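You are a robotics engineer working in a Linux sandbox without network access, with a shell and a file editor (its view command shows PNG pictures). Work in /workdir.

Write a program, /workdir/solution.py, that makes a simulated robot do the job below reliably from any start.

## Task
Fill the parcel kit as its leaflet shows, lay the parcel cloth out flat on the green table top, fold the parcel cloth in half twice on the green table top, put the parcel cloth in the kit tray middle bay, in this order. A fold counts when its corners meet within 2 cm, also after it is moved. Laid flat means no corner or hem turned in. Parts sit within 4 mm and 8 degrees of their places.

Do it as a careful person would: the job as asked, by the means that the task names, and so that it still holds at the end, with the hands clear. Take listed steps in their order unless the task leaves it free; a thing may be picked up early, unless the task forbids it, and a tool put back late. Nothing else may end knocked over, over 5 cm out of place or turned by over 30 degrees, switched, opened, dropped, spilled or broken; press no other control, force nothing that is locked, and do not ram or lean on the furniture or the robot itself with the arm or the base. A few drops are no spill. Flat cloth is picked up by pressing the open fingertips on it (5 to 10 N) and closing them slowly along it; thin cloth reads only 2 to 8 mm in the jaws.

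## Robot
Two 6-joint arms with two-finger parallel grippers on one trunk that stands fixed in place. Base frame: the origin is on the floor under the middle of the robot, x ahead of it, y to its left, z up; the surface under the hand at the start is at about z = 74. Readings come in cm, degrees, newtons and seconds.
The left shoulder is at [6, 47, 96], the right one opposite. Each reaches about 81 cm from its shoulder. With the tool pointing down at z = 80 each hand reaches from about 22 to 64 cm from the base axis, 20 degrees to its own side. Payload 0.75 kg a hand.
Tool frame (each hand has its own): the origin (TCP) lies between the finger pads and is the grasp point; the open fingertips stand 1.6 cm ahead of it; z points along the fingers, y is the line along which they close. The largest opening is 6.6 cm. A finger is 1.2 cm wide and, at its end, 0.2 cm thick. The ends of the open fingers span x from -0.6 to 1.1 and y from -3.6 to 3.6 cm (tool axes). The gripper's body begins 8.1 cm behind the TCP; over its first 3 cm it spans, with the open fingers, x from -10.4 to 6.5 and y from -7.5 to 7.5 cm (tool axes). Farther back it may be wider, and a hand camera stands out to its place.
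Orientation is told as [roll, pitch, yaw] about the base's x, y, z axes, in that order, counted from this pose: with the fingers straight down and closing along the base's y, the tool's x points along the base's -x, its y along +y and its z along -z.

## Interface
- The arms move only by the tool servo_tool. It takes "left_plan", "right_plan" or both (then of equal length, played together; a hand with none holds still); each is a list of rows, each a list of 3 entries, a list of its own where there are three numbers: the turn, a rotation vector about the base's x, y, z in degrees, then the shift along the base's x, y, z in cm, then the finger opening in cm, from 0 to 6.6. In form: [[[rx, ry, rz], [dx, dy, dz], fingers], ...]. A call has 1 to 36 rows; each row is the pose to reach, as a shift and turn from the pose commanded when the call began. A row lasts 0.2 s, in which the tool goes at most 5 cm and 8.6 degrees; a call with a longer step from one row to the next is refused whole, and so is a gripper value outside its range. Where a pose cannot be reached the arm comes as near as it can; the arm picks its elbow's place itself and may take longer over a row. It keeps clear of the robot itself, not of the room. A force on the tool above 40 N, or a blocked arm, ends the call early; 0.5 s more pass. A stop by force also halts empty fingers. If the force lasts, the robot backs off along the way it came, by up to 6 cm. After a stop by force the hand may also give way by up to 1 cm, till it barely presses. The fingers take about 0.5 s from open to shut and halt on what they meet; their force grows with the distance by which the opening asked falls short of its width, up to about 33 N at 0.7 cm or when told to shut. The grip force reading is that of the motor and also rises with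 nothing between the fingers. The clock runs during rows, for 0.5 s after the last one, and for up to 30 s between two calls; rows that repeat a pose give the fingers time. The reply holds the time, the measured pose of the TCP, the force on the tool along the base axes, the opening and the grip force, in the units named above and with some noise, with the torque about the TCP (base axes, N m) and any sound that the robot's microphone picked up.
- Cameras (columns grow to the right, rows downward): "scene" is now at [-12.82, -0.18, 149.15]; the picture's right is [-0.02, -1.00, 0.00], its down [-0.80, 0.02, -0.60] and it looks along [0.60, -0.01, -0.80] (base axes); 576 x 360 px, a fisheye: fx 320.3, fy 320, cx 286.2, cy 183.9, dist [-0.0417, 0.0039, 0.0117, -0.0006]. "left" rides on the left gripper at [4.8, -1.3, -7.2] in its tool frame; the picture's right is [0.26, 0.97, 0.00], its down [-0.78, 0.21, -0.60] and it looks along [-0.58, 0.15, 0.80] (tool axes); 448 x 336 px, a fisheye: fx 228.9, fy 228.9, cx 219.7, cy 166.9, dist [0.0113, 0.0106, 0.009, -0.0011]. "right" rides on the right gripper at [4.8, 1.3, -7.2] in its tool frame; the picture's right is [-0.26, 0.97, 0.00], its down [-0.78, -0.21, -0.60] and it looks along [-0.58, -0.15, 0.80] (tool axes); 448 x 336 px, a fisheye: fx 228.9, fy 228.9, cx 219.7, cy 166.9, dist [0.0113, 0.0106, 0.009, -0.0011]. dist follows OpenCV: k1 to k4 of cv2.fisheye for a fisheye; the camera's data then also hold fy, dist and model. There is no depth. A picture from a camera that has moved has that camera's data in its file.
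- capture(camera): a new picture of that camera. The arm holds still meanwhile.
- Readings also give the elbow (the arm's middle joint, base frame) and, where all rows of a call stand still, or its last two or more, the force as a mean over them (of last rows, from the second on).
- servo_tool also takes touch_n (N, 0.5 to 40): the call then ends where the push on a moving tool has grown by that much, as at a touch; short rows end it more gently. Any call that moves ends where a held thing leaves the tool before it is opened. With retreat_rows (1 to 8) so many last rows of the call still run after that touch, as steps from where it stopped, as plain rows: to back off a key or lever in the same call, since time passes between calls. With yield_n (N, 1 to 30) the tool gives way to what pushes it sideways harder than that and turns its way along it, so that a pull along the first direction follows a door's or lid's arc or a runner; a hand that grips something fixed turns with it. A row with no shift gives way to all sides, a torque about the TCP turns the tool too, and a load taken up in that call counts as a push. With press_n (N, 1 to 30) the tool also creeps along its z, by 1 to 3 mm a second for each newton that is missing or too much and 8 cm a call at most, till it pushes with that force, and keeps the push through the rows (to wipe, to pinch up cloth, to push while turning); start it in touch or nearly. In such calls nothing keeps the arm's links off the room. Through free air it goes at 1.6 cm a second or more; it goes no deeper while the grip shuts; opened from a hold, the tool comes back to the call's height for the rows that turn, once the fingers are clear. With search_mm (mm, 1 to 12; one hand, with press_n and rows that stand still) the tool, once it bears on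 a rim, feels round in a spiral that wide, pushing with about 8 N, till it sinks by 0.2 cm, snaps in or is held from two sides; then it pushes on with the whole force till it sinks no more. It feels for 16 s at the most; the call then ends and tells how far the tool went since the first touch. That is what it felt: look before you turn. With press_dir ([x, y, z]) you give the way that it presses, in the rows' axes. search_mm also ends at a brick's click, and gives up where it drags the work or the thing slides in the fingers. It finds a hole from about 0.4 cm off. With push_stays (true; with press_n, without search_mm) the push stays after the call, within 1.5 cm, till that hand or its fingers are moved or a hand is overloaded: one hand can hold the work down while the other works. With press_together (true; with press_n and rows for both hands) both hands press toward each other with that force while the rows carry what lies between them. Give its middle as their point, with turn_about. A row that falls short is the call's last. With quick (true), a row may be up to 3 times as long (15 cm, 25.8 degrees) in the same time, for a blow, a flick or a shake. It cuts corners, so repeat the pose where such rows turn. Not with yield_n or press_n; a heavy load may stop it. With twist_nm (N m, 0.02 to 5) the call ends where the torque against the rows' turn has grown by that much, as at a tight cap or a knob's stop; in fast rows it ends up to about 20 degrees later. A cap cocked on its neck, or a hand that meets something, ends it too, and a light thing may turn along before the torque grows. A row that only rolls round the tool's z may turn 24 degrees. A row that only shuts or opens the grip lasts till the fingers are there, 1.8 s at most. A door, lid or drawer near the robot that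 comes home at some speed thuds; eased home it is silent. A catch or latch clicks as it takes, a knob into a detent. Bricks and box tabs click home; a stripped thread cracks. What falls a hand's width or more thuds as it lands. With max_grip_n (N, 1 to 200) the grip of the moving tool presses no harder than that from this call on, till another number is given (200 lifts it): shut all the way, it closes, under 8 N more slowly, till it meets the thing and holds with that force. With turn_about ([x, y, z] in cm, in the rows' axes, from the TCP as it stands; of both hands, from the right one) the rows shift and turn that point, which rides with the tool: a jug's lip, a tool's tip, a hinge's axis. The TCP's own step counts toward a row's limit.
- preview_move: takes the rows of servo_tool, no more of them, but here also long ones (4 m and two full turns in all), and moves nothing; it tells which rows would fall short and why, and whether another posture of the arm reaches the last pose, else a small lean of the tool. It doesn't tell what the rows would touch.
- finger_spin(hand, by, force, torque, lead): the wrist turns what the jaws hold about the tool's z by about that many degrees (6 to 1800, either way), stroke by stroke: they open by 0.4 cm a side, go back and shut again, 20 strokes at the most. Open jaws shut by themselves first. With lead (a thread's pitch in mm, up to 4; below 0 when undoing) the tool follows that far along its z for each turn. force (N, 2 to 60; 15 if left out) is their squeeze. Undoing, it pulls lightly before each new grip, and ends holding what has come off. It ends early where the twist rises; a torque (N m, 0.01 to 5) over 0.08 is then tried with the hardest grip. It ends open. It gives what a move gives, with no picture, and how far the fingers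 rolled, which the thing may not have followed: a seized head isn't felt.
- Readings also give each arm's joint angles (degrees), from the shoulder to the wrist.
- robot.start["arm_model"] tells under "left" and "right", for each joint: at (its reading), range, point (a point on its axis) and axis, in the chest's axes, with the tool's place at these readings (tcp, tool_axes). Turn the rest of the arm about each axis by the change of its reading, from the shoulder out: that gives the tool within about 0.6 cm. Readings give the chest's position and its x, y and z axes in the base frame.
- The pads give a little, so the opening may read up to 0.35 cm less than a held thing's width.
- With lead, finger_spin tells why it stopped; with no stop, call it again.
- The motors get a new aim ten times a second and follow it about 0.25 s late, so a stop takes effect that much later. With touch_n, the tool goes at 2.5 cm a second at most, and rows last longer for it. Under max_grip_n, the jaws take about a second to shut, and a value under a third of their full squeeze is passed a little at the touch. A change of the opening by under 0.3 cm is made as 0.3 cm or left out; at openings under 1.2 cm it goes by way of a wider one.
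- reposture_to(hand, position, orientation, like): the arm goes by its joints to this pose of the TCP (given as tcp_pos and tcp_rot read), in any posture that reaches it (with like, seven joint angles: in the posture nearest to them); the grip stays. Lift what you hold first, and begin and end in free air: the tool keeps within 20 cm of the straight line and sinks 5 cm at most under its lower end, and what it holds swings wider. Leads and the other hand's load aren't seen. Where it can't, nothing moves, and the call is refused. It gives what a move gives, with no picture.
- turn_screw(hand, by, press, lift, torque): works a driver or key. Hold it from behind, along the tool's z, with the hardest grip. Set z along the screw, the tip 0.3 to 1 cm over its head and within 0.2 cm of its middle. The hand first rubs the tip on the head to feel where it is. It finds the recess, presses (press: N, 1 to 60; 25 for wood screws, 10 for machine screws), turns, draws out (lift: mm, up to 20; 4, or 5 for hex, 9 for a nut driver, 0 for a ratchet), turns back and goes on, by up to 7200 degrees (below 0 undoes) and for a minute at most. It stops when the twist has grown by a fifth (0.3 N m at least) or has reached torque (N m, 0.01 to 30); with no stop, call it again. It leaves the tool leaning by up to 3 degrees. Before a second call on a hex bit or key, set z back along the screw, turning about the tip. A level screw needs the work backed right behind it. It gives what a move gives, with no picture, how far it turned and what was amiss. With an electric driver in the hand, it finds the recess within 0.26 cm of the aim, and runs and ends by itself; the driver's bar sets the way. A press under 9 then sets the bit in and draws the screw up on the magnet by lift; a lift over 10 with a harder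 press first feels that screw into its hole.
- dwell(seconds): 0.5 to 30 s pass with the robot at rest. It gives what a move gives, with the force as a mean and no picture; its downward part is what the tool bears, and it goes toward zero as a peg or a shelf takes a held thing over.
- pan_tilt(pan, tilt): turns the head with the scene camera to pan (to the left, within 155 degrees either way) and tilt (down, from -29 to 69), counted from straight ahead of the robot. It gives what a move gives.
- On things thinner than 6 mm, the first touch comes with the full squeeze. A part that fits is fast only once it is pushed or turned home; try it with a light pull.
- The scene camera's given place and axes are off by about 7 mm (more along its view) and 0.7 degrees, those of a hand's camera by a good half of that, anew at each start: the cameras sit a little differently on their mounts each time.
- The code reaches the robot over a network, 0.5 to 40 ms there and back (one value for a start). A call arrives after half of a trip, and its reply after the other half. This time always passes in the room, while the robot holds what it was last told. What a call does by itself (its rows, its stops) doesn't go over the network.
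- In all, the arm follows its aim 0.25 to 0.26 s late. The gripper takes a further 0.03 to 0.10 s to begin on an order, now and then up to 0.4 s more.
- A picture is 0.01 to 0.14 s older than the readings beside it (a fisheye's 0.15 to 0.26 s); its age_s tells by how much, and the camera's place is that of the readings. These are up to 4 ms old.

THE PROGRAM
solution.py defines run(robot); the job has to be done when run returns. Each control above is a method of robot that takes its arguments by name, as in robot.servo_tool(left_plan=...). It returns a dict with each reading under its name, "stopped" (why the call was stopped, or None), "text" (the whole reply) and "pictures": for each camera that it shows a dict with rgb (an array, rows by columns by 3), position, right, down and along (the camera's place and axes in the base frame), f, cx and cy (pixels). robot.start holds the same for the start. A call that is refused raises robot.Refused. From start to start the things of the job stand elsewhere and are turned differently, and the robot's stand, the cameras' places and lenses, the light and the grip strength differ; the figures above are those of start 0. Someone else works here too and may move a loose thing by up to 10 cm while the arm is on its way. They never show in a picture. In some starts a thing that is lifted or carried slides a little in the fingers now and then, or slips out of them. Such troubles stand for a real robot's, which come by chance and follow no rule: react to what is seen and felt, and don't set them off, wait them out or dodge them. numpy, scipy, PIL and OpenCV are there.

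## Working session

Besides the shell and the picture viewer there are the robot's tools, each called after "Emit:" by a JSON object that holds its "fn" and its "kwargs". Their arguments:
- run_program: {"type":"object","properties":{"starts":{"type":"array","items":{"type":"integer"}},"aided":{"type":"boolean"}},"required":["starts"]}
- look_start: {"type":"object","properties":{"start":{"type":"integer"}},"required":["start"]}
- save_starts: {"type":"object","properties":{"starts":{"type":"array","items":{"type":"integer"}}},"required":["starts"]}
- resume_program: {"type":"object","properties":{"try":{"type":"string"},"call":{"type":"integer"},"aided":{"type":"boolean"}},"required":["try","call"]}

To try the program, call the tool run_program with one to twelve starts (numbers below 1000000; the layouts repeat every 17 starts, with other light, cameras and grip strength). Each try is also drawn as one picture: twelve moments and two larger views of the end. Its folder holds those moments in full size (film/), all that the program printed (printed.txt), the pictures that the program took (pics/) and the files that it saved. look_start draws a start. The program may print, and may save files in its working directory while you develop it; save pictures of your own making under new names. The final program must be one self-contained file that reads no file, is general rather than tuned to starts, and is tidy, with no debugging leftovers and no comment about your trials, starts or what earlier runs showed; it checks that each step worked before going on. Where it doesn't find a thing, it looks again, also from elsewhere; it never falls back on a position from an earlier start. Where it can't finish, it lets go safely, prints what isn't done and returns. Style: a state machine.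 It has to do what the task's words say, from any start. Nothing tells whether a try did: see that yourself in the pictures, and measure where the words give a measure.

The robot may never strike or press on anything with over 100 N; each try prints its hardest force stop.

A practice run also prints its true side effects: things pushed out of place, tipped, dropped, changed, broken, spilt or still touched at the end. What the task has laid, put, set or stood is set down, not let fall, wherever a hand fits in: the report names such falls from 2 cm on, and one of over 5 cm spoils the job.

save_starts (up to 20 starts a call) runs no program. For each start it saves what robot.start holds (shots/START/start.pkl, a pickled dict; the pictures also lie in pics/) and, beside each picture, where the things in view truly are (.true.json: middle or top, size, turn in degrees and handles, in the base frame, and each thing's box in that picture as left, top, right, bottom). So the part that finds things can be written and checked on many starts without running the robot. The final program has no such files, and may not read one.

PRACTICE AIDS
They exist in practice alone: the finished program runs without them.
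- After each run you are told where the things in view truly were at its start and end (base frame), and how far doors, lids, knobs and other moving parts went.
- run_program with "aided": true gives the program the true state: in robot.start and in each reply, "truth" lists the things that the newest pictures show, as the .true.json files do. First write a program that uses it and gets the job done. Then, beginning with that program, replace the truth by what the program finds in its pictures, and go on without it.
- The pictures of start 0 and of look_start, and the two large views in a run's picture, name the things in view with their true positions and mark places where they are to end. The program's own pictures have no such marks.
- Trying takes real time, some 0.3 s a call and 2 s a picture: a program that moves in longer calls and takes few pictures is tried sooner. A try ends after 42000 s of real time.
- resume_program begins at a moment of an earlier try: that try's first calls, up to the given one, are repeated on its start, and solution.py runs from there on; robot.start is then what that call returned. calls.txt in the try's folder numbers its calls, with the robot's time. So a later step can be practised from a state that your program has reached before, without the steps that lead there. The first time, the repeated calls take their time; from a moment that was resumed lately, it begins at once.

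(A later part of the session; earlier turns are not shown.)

View /workdir/pics/a.png

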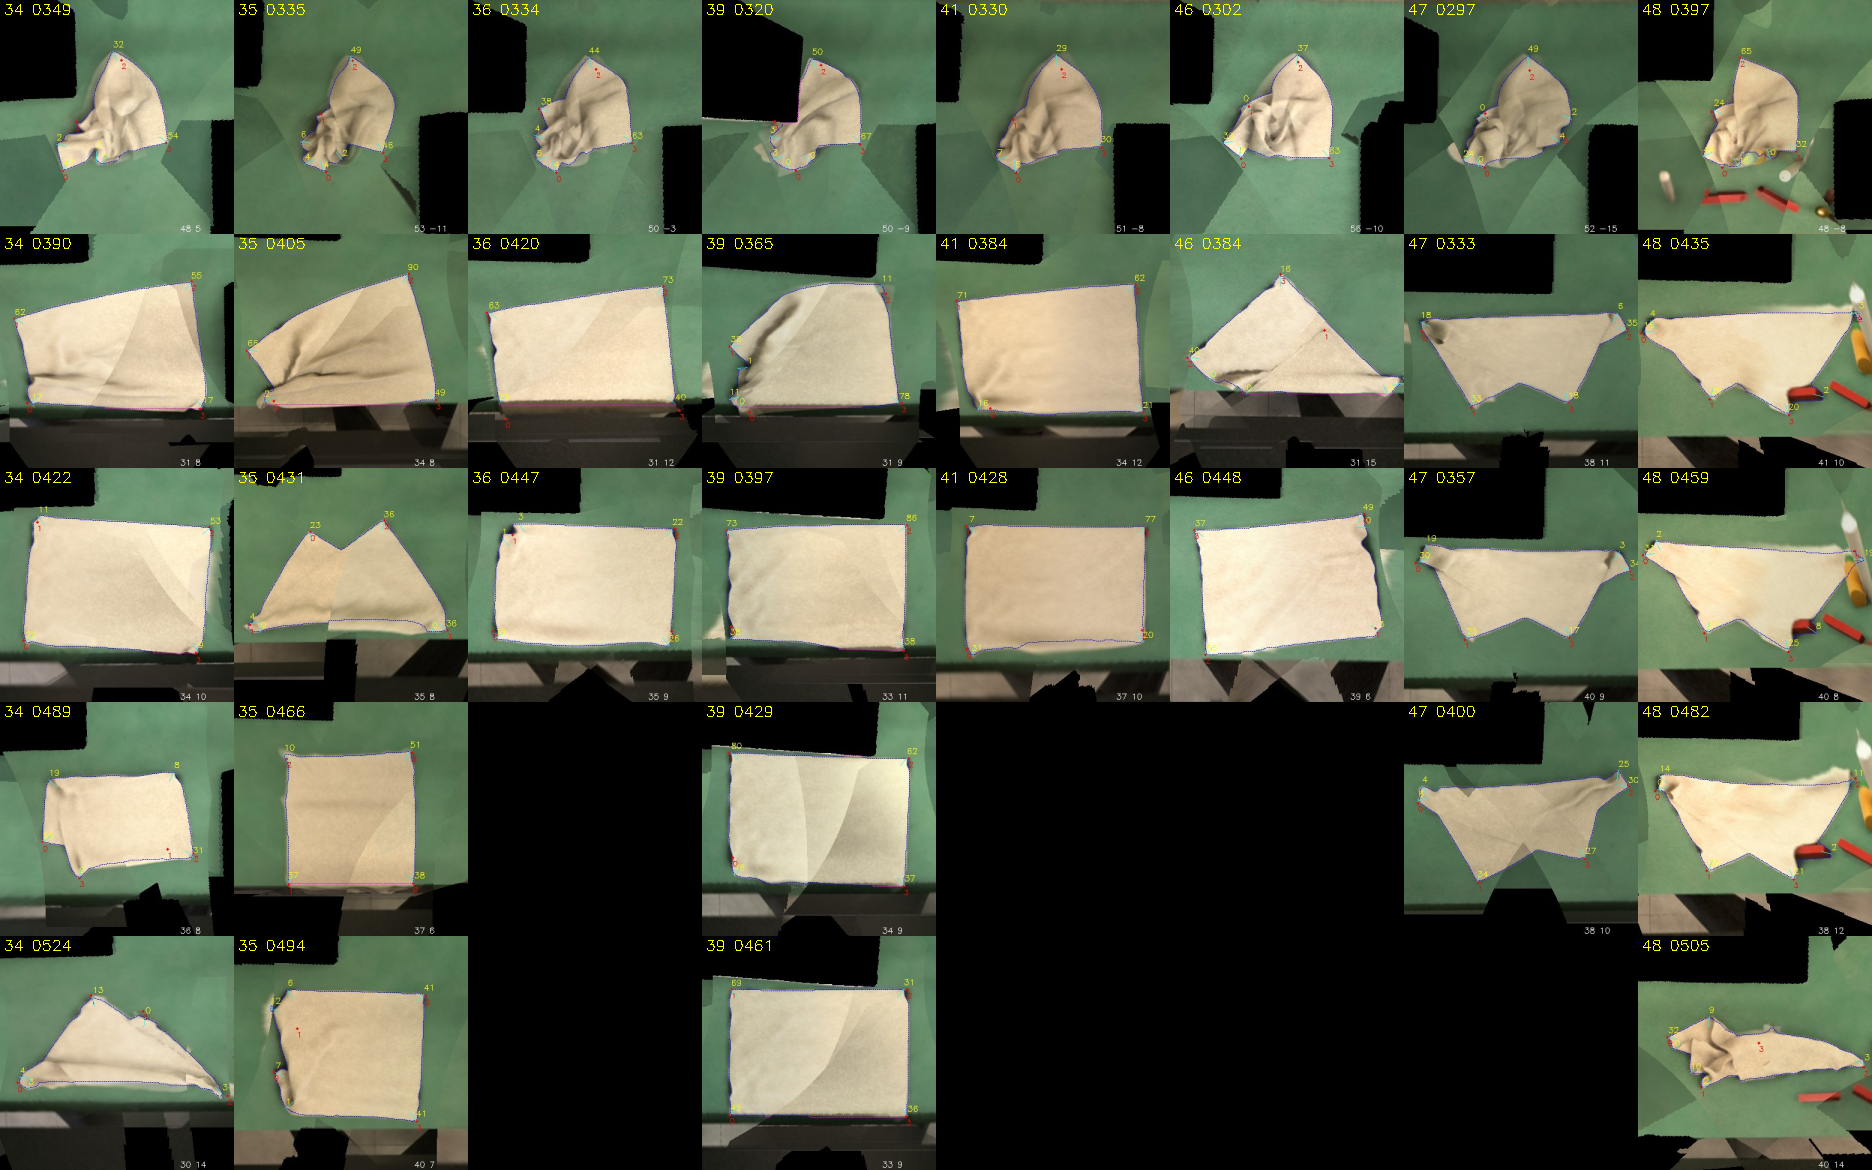

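```bash
cd /workdir && wc src/*.py dev/dbg.py dev/e6.py && ls runs | tail -30
```

```text
   325   1801  13626 src/a_base.py
   568   3675  28733 src/b_vision.py
    58    299   2705 src/c_calib.py
   296   1684  14955 src/d_rig.py
   275   1836  15134 src/e_find.py
   142    936   7727 src/e_outline.py
   542   3531  29633 src/f_kit.py
   252   1630  12940 src/g_cloth.py
   472   3152  26388 src/h_cloth.py
   151    497   5202 src/z_job.py
   116    495   7017 dev/dbg.py
    44    324   2349 dev/e6.py
  3241  19860 166409 total
010_start5
010_start6
010_start8
011_start0
012_start3
013_start0
014_start17
014_start18
014_start19
014_start20
014_start21
014_start22
014_start24
014_start25
014_start26
014_start28
014_start29
014_start31
015_start34
015_start35
015_start36
015_start37
015_start39
015_start41
015_start42
015_start44
015_start46
015_start47
015_start48
015_start50
```

```bash
cd /workdir && cat src/g_cloth.py
```

```text
# ---------------------------------------------------------------- handling cloth

LEANS = np.array([np.zeros(3)] + [angle * axis for angle in (12, 24, 36, 48) for axis in ring(12)])


def trailing(end, away, length, drag, slack=0.0):
    """Stops that lay hanging cloth down so that it trails from just short of end in the direction away.

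    Its tail is dragged a little; the slack is piled up halfway along.
    """
    shares, piled = np.array([[1.0, 1.0, 0.75, 0.5, 0.5, 0.25, 0.1], [1, 1, 1, 1, 0, 0, 0]])[..., None]
    length -= slack
    stops = (end + ((length + drag) * shares - 0.09 * length * np.sin(np.pi * shares)) * away
             + (length * shares + slack * piled + 0.7) * Z)
    stops[0] += 2.5 * Z
    return stops


def upright_yaw(T):
    return heading(swing(T[:3, 2], -Z) @ T[:3, 1]) - 90


class Grab:
    """A pinch: the open fingertips stand about a point, and the hand moves on by its draw while they shut.

    They close along a heading, give or take the slack. The cloth is then carried through the stops (places for
    the fingertips, with the hand's spins about the vertical) to the landing, a pinch that is undone.
    """

    def __init__(self, point, closing, opening, draw=np.zeros(3), slack=0):
        self.point, self.closing, self.opening, self.draw, self.slack = point, closing, opening, draw, slack
        self.stops, self.spins, self.landing = (), (), None

    @property
    def shut(self):
        return self.point + self.draw


def nip(corner, along, across, opening, angle, margins):
    """The pinch that gathers a corner and leaves the rest of the cloth lying; its edges run along and across.

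    The fingers close at this angle to the first edge, and start so far in from the corner.
    """
    a, b = opening / 2 * turn(2, angle)[:2, 0]
    draw = a * along + b * across
    return Grab(corner + margins[0] * along + margins[1] * across + draw, heading(a * along - b * across), opening, draw)


class Hands:
    """Pinches cloth with one hand or both, carries it and lays it down."""

    def __init__(self, rig, cloth):
        self.rig, self.cloth = rig, cloth

    @property
    def holding(self):
        return [arm for arm in self.rig.arms if arm.grip == 0 and not arm.load and arm.width > 0.07]

    # ------------------------------------------------------------ planning

    def stances(self, arm, point, yaw):
        """Poses and costs for holding the fingertips at a point."""
        R = np.array([rot(lean) for lean in LEANS]) @ tool(yaw)
        poses = pose(point - R @ PAD, R)
        return poses, (norm(LEANS) / 30) ** 2 + self.rig.effort(arm, poses, poses, 1.5, [self.cloth])

    def footings(self, arm, grab, yaw):
        """For each yaw about this one: that yaw, and poses and costs for the shut fingers, with both tips down."""
        pitches = np.arange(-48, 49, 4)
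        for off in range(-grab.slack, grab.slack + 1, 15):
            R = tool(yaw + off, pitches)
            poses = pose(grab.point - R @ PAD, R)
            poses[:, 2, 3] += grab.point[2] - lowest_tip(poses)
            efforts = self.rig.effort(arm, poses, shifted(poses, 5 * Z), grab.opening, [self.cloth])
            if grab.draw.any():
                poses = shifted(poses, grab.draw)
                efforts = np.maximum(efforts, self.rig.effort(arm, poses, poses, 1.5, [self.cloth]))
            yield yaw + off, poses, (pitches / 28) ** 2 + (off / 25) ** 2 + efforts

    def pinches(self, arm, grab):
        return [entry for flip in (-90, 90) for entry in self.footings(arm, grab, grab.closing + flip)
                if np.isfinite(entry[2]).any()]

    def landings(self, arm, grab, yaw):
        """Poses and costs for undoing this pinch, for a hand that comes with about this yaw."""
        _, poses, costs = zip(*self.footings(arm, grab, yaw + wrap(grab.closing + 90 - yaw, 180)))
        return np.concatenate(poses), np.concatenate(costs)

    def ease(self, arm, grab):
        return min((costs.min() for _, _, costs in self.pinches(arm, grab)), default=np.inf)

    def courses(self, arm, grab):
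        """For each yaw at which the hand can pinch: the poses and costs at the pinch, each stop and the landing."""
        for yaw, poses, costs in self.pinches(arm, grab):
            last = [self.landings(arm, grab.landing, yaw + grab.spins[-1])] if grab.landing else []
            course = [(poses, costs)]
            for stop, spin in zip(grab.stops, grab.spins):
                if all(np.isfinite(costs).any() for _, costs in course + last):
                    course.append(self.stances(arm, stop, yaw + spin))
            if all(np.isfinite(costs).any() for _, costs in course + last):
                yield course + last

    def together(self, choices, before):
        """The cheapest cost and poses, one of each hand's choices, that keep the hands apart."""
        ranked = []
        for arm, (poses, costs) in choices.items():
            if before:
                jumps = np.abs(arm.ik(poses)[0] - arm.ik(before[arm])[0]).max(1)
                costs = np.where(jumps < 150, costs + norm(poses[:, :3, 2] - before[arm][:3, 2]), np.inf)
            best = np.argsort(costs)[:min(28, np.isfinite(costs).sum())]
            centres, radii = arm.balls(poses[best], 2.5)
            ranked.append([(costs[k], poses[k], (own, radii)) for k, own in zip(best, centres)])
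        for entries in sorted(itertools.product(*ranked), key=lambda entries: sum(e[0] for e in entries)):
            if len(entries) == 1 or apart(entries[0][2], entries[1][2]) > 2.0:
                return sum(e[0] for e in entries), {arm: e[1] for arm, e in zip(choices, entries)}
        return np.inf, None

    def plan(self, grabs):
        """The cost, and the hands' poses at the pinch, each stop and the landing."""
        def least(courses):
            return sum(costs.min() * (0.2 if k else 1) for course in courses for k, (_, costs) in enumerate(course))

        best = (np.inf, None)
        options = itertools.product(*(list(self.courses(arm, grab)) for arm, grab in grabs.items()))
        for courses in sorted(options, key=least)[:25]:
            total, plan = 0, []
            for choices in zip(*courses):
                if max(total, least(courses)) < best[0]:
                    cost, poses = self.together(dict(zip(grabs, choices)), plan and plan[-1])
                    total += cost * (0.2 if plan else 1)
                    plan.append(poses)
            if len(plan) == len(courses[0]) and total < best[0]:
                best = (total, plan)
        return best

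    def onward(self, stops, landings=None):
        """The poses that take the hands on through these stops, and to their landings; None if there are none."""
        yaws = {arm: upright_yaw(arm.tcp) for arm in stops}
        steps = [{arm: self.stances(arm, point, yaws[arm]) for arm, point in zip(stops, points)}
                 for points in zip(*stops.values())]
        if landings:
            steps.append({arm: self.landings(arm, grab, yaws[arm]) for arm, grab in landings.items()})
        plan = [{arm: arm.tcp for arm in stops}]
        for choices in steps:
            plan.append(self.together(choices, plan[-1])[1])
            if not plan[-1]:
                return None
        return plan[1:]

    # ------------------------------------------------------------ moving

    def hover(self, grabs, poses):
        for arm, grab in grabs.items():
            arm.grip = grab.opening
        above = {arm: shifted(T, 5 * Z - grabs[arm].draw) for arm, T in poses.items()}
        goals = {arm: arm.park for arm in self.rig.arms if norm(pos(arm.tcp) - pos(arm.park)) > 3} | above
        crowded = len(above) == 2 and apart(*(arm.balls(T, OPEN) for arm, T in above.items())) < 7
        if crowded:
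            middle = np.mean([pos(T) for T in above.values()], 0)
            goals = {arm: shifted(T, 1.5 * unit(pos(T) - middle) + 5 * unit(arm.shoulder - pos(T)) + 3 * Z)
                     for arm, T in above.items()}
        self.rig.go_all(goals)
        if crowded:
            self.rig.glide({arm: [T] for arm, T in above.items()})

    def press(self, poses, force):
        """Presses the fingertips down at these poses; gives the poses at which they bear."""
        def push(poses):
            self.rig.must({arm: np.array([arm.pressing(arm.ik(T)[0], share * force) for share in (0, 0.4, 0.8, 1)])
                           for arm, T in poses.items()}, free=False)

        self.rig.glide({arm: [shifted(T, 0.3 * Z)] for arm, T in poses.items()}, 0.6, free=False)
        push(poses)
        gaps = {arm: arm.tcp[2, 3] - T[2, 3] for arm, T in poses.items()}
        others = {arm: shifted(poses[arm], (gap - 0.1 * (gap > 0)) * Z) for arm, gap in gaps.items() if abs(gap - 0.05) > 0.25}
        if others:
            push(others)
        log('pressed', [(pos(a.tcp) - pos(T), a.force, a.tcp[2, 1] * 57, a.tcp[2, 0] * 57) for a, T in poses.items()])  # DBG
        return poses | others

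    def stroke(self, poses, moves, openings, force):
        """Presses the fingertips down and draws them along, while they slowly go to these openings."""
        poses = self.press(poses, force)
        rows = int(max(abs(openings[arm] - arm.width) for arm in poses) / 0.35) + 1
        shares = np.linspace(0, 1, rows + 1)[1:, None]
        paths = {arm: np.array([arm.pressing(q, force) for q in arm.ik(shifted(T, shares * moves[arm]))[0]])
                 for arm, T in poses.items()}
        self.rig.must(paths, free=False, openings=openings, max_grip_n=200)
        log('stroked', [(pos(a.tcp) - pos(T) - moves[a], a.force, a.width) for a, T in poses.items()])  # DBG

    def lift(self, arms, height):
        """Raises the fingertips to this height, whether or not the pleats stay in them."""
        for _ in range(2):
            paths = {arm: self.rig.way(arm, [shifted(arm.tcp, (TABLE + height - lowest_tip(arm.tcp)) * Z)], 0.9)
                     for arm in arms}
            if not self.rig.follow(paths, free=False):
                break
        log('lifted', [a.width for a in arms])  # DBG

    def take(self, grabs, poses, least=0.12, force=9):
        """Pinches until each hand holds cloth of at least this thickness."""
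        for attempt in range(4):
            starts = {arm: shifted(T, -grabs[arm].draw) for arm, T in poses.items()}
            self.rig.glide({arm: [shifted(T, Z)] for arm, T in starts.items()})
            self.stroke(starts, {arm: grabs[arm].draw for arm in poses}, dict.fromkeys(poses, 0), force + attempt)
            self.lift(poses, 2.0)
            poses = {arm: T for arm, T in poses.items() if arm.width < (least if attempt < 2 else 0.07)}
            if not poses:
                return
            for arm in poses:
                grabs[arm].opening = min(OPEN, grabs[arm].opening + 0.5)
            if any(grabs[arm].draw.any() for arm in poses):
                self.undo(grabs, poses)
            else:
                self.rig.fingers({arm: grabs[arm].opening for arm in poses})
        raise Retry("a pinch caught no cloth")

    def carry(self, plan, step=2.0):
        if not plan:
            raise Retry("the hands cannot carry the cloth that way")
        self.rig.glide({arm: [poses[arm] for poses in plan] for arm in plan[0]}, step, free=False)
        if len(self.holding) < len(plan[0]):
            raise Retry("the cloth has left the fingers")

    def stretch(self, poses):
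        """Draws the hands apart along y until the cloth holds them back; tells how far apart they are then."""
        left, right = self.rig.arms
        for _ in range(22):
            poses = {left: shifted(poses[left], 0.8 * Y), right: shifted(poses[right], -0.8 * Y)}
            self.carry([poses], 1.0)
            span = norm(apply(left.tcp, PAD) - apply(right.tcp, PAD))
            if (poses[left] - poses[right] - left.tcp + right.tcp)[1, 3] > 0.6 or span > 41:
                break
        return span

    def undo(self, grabs, poses):
        """Opens the fingers while they press, which smooths their pleats out again."""
        self.stroke(poses, {arm: -grabs[arm].draw for arm in poses}, {arm: grabs[arm].opening for arm in poses},
                    dbg.V.get('undo', 6))
        self.rig.glide({arm: [shifted(arm.tcp, 1.5 * Z)] for arm in poses}, 0.8, free=False)

    def lay(self, grabs, plan):
        """Carries the cloth along the plan, undoes the pinches at its end, and draws the hands back."""
        self.carry(plan and plan[:-1] + [{arm: shifted(T, up * Z) for arm, T in plan[-1].items()} for up in (2.4, 0.9)], 1.7)
        dbg.shots(self, 'landing')  # DBG
        self.undo(grabs, plan[-1])
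        self.rig.glide({arm: [shifted(arm.tcp, 7 * Z)] for arm in grabs})

    def release(self, arms):
        self.rig.fingers({arm: 4.0 for arm in arms}, step=1.5)
        self.rig.glide({arm: [shifted(arm.tcp, 2 * Z), shifted(arm.tcp, 9 * Z)] for arm in arms}, 1.8)
```

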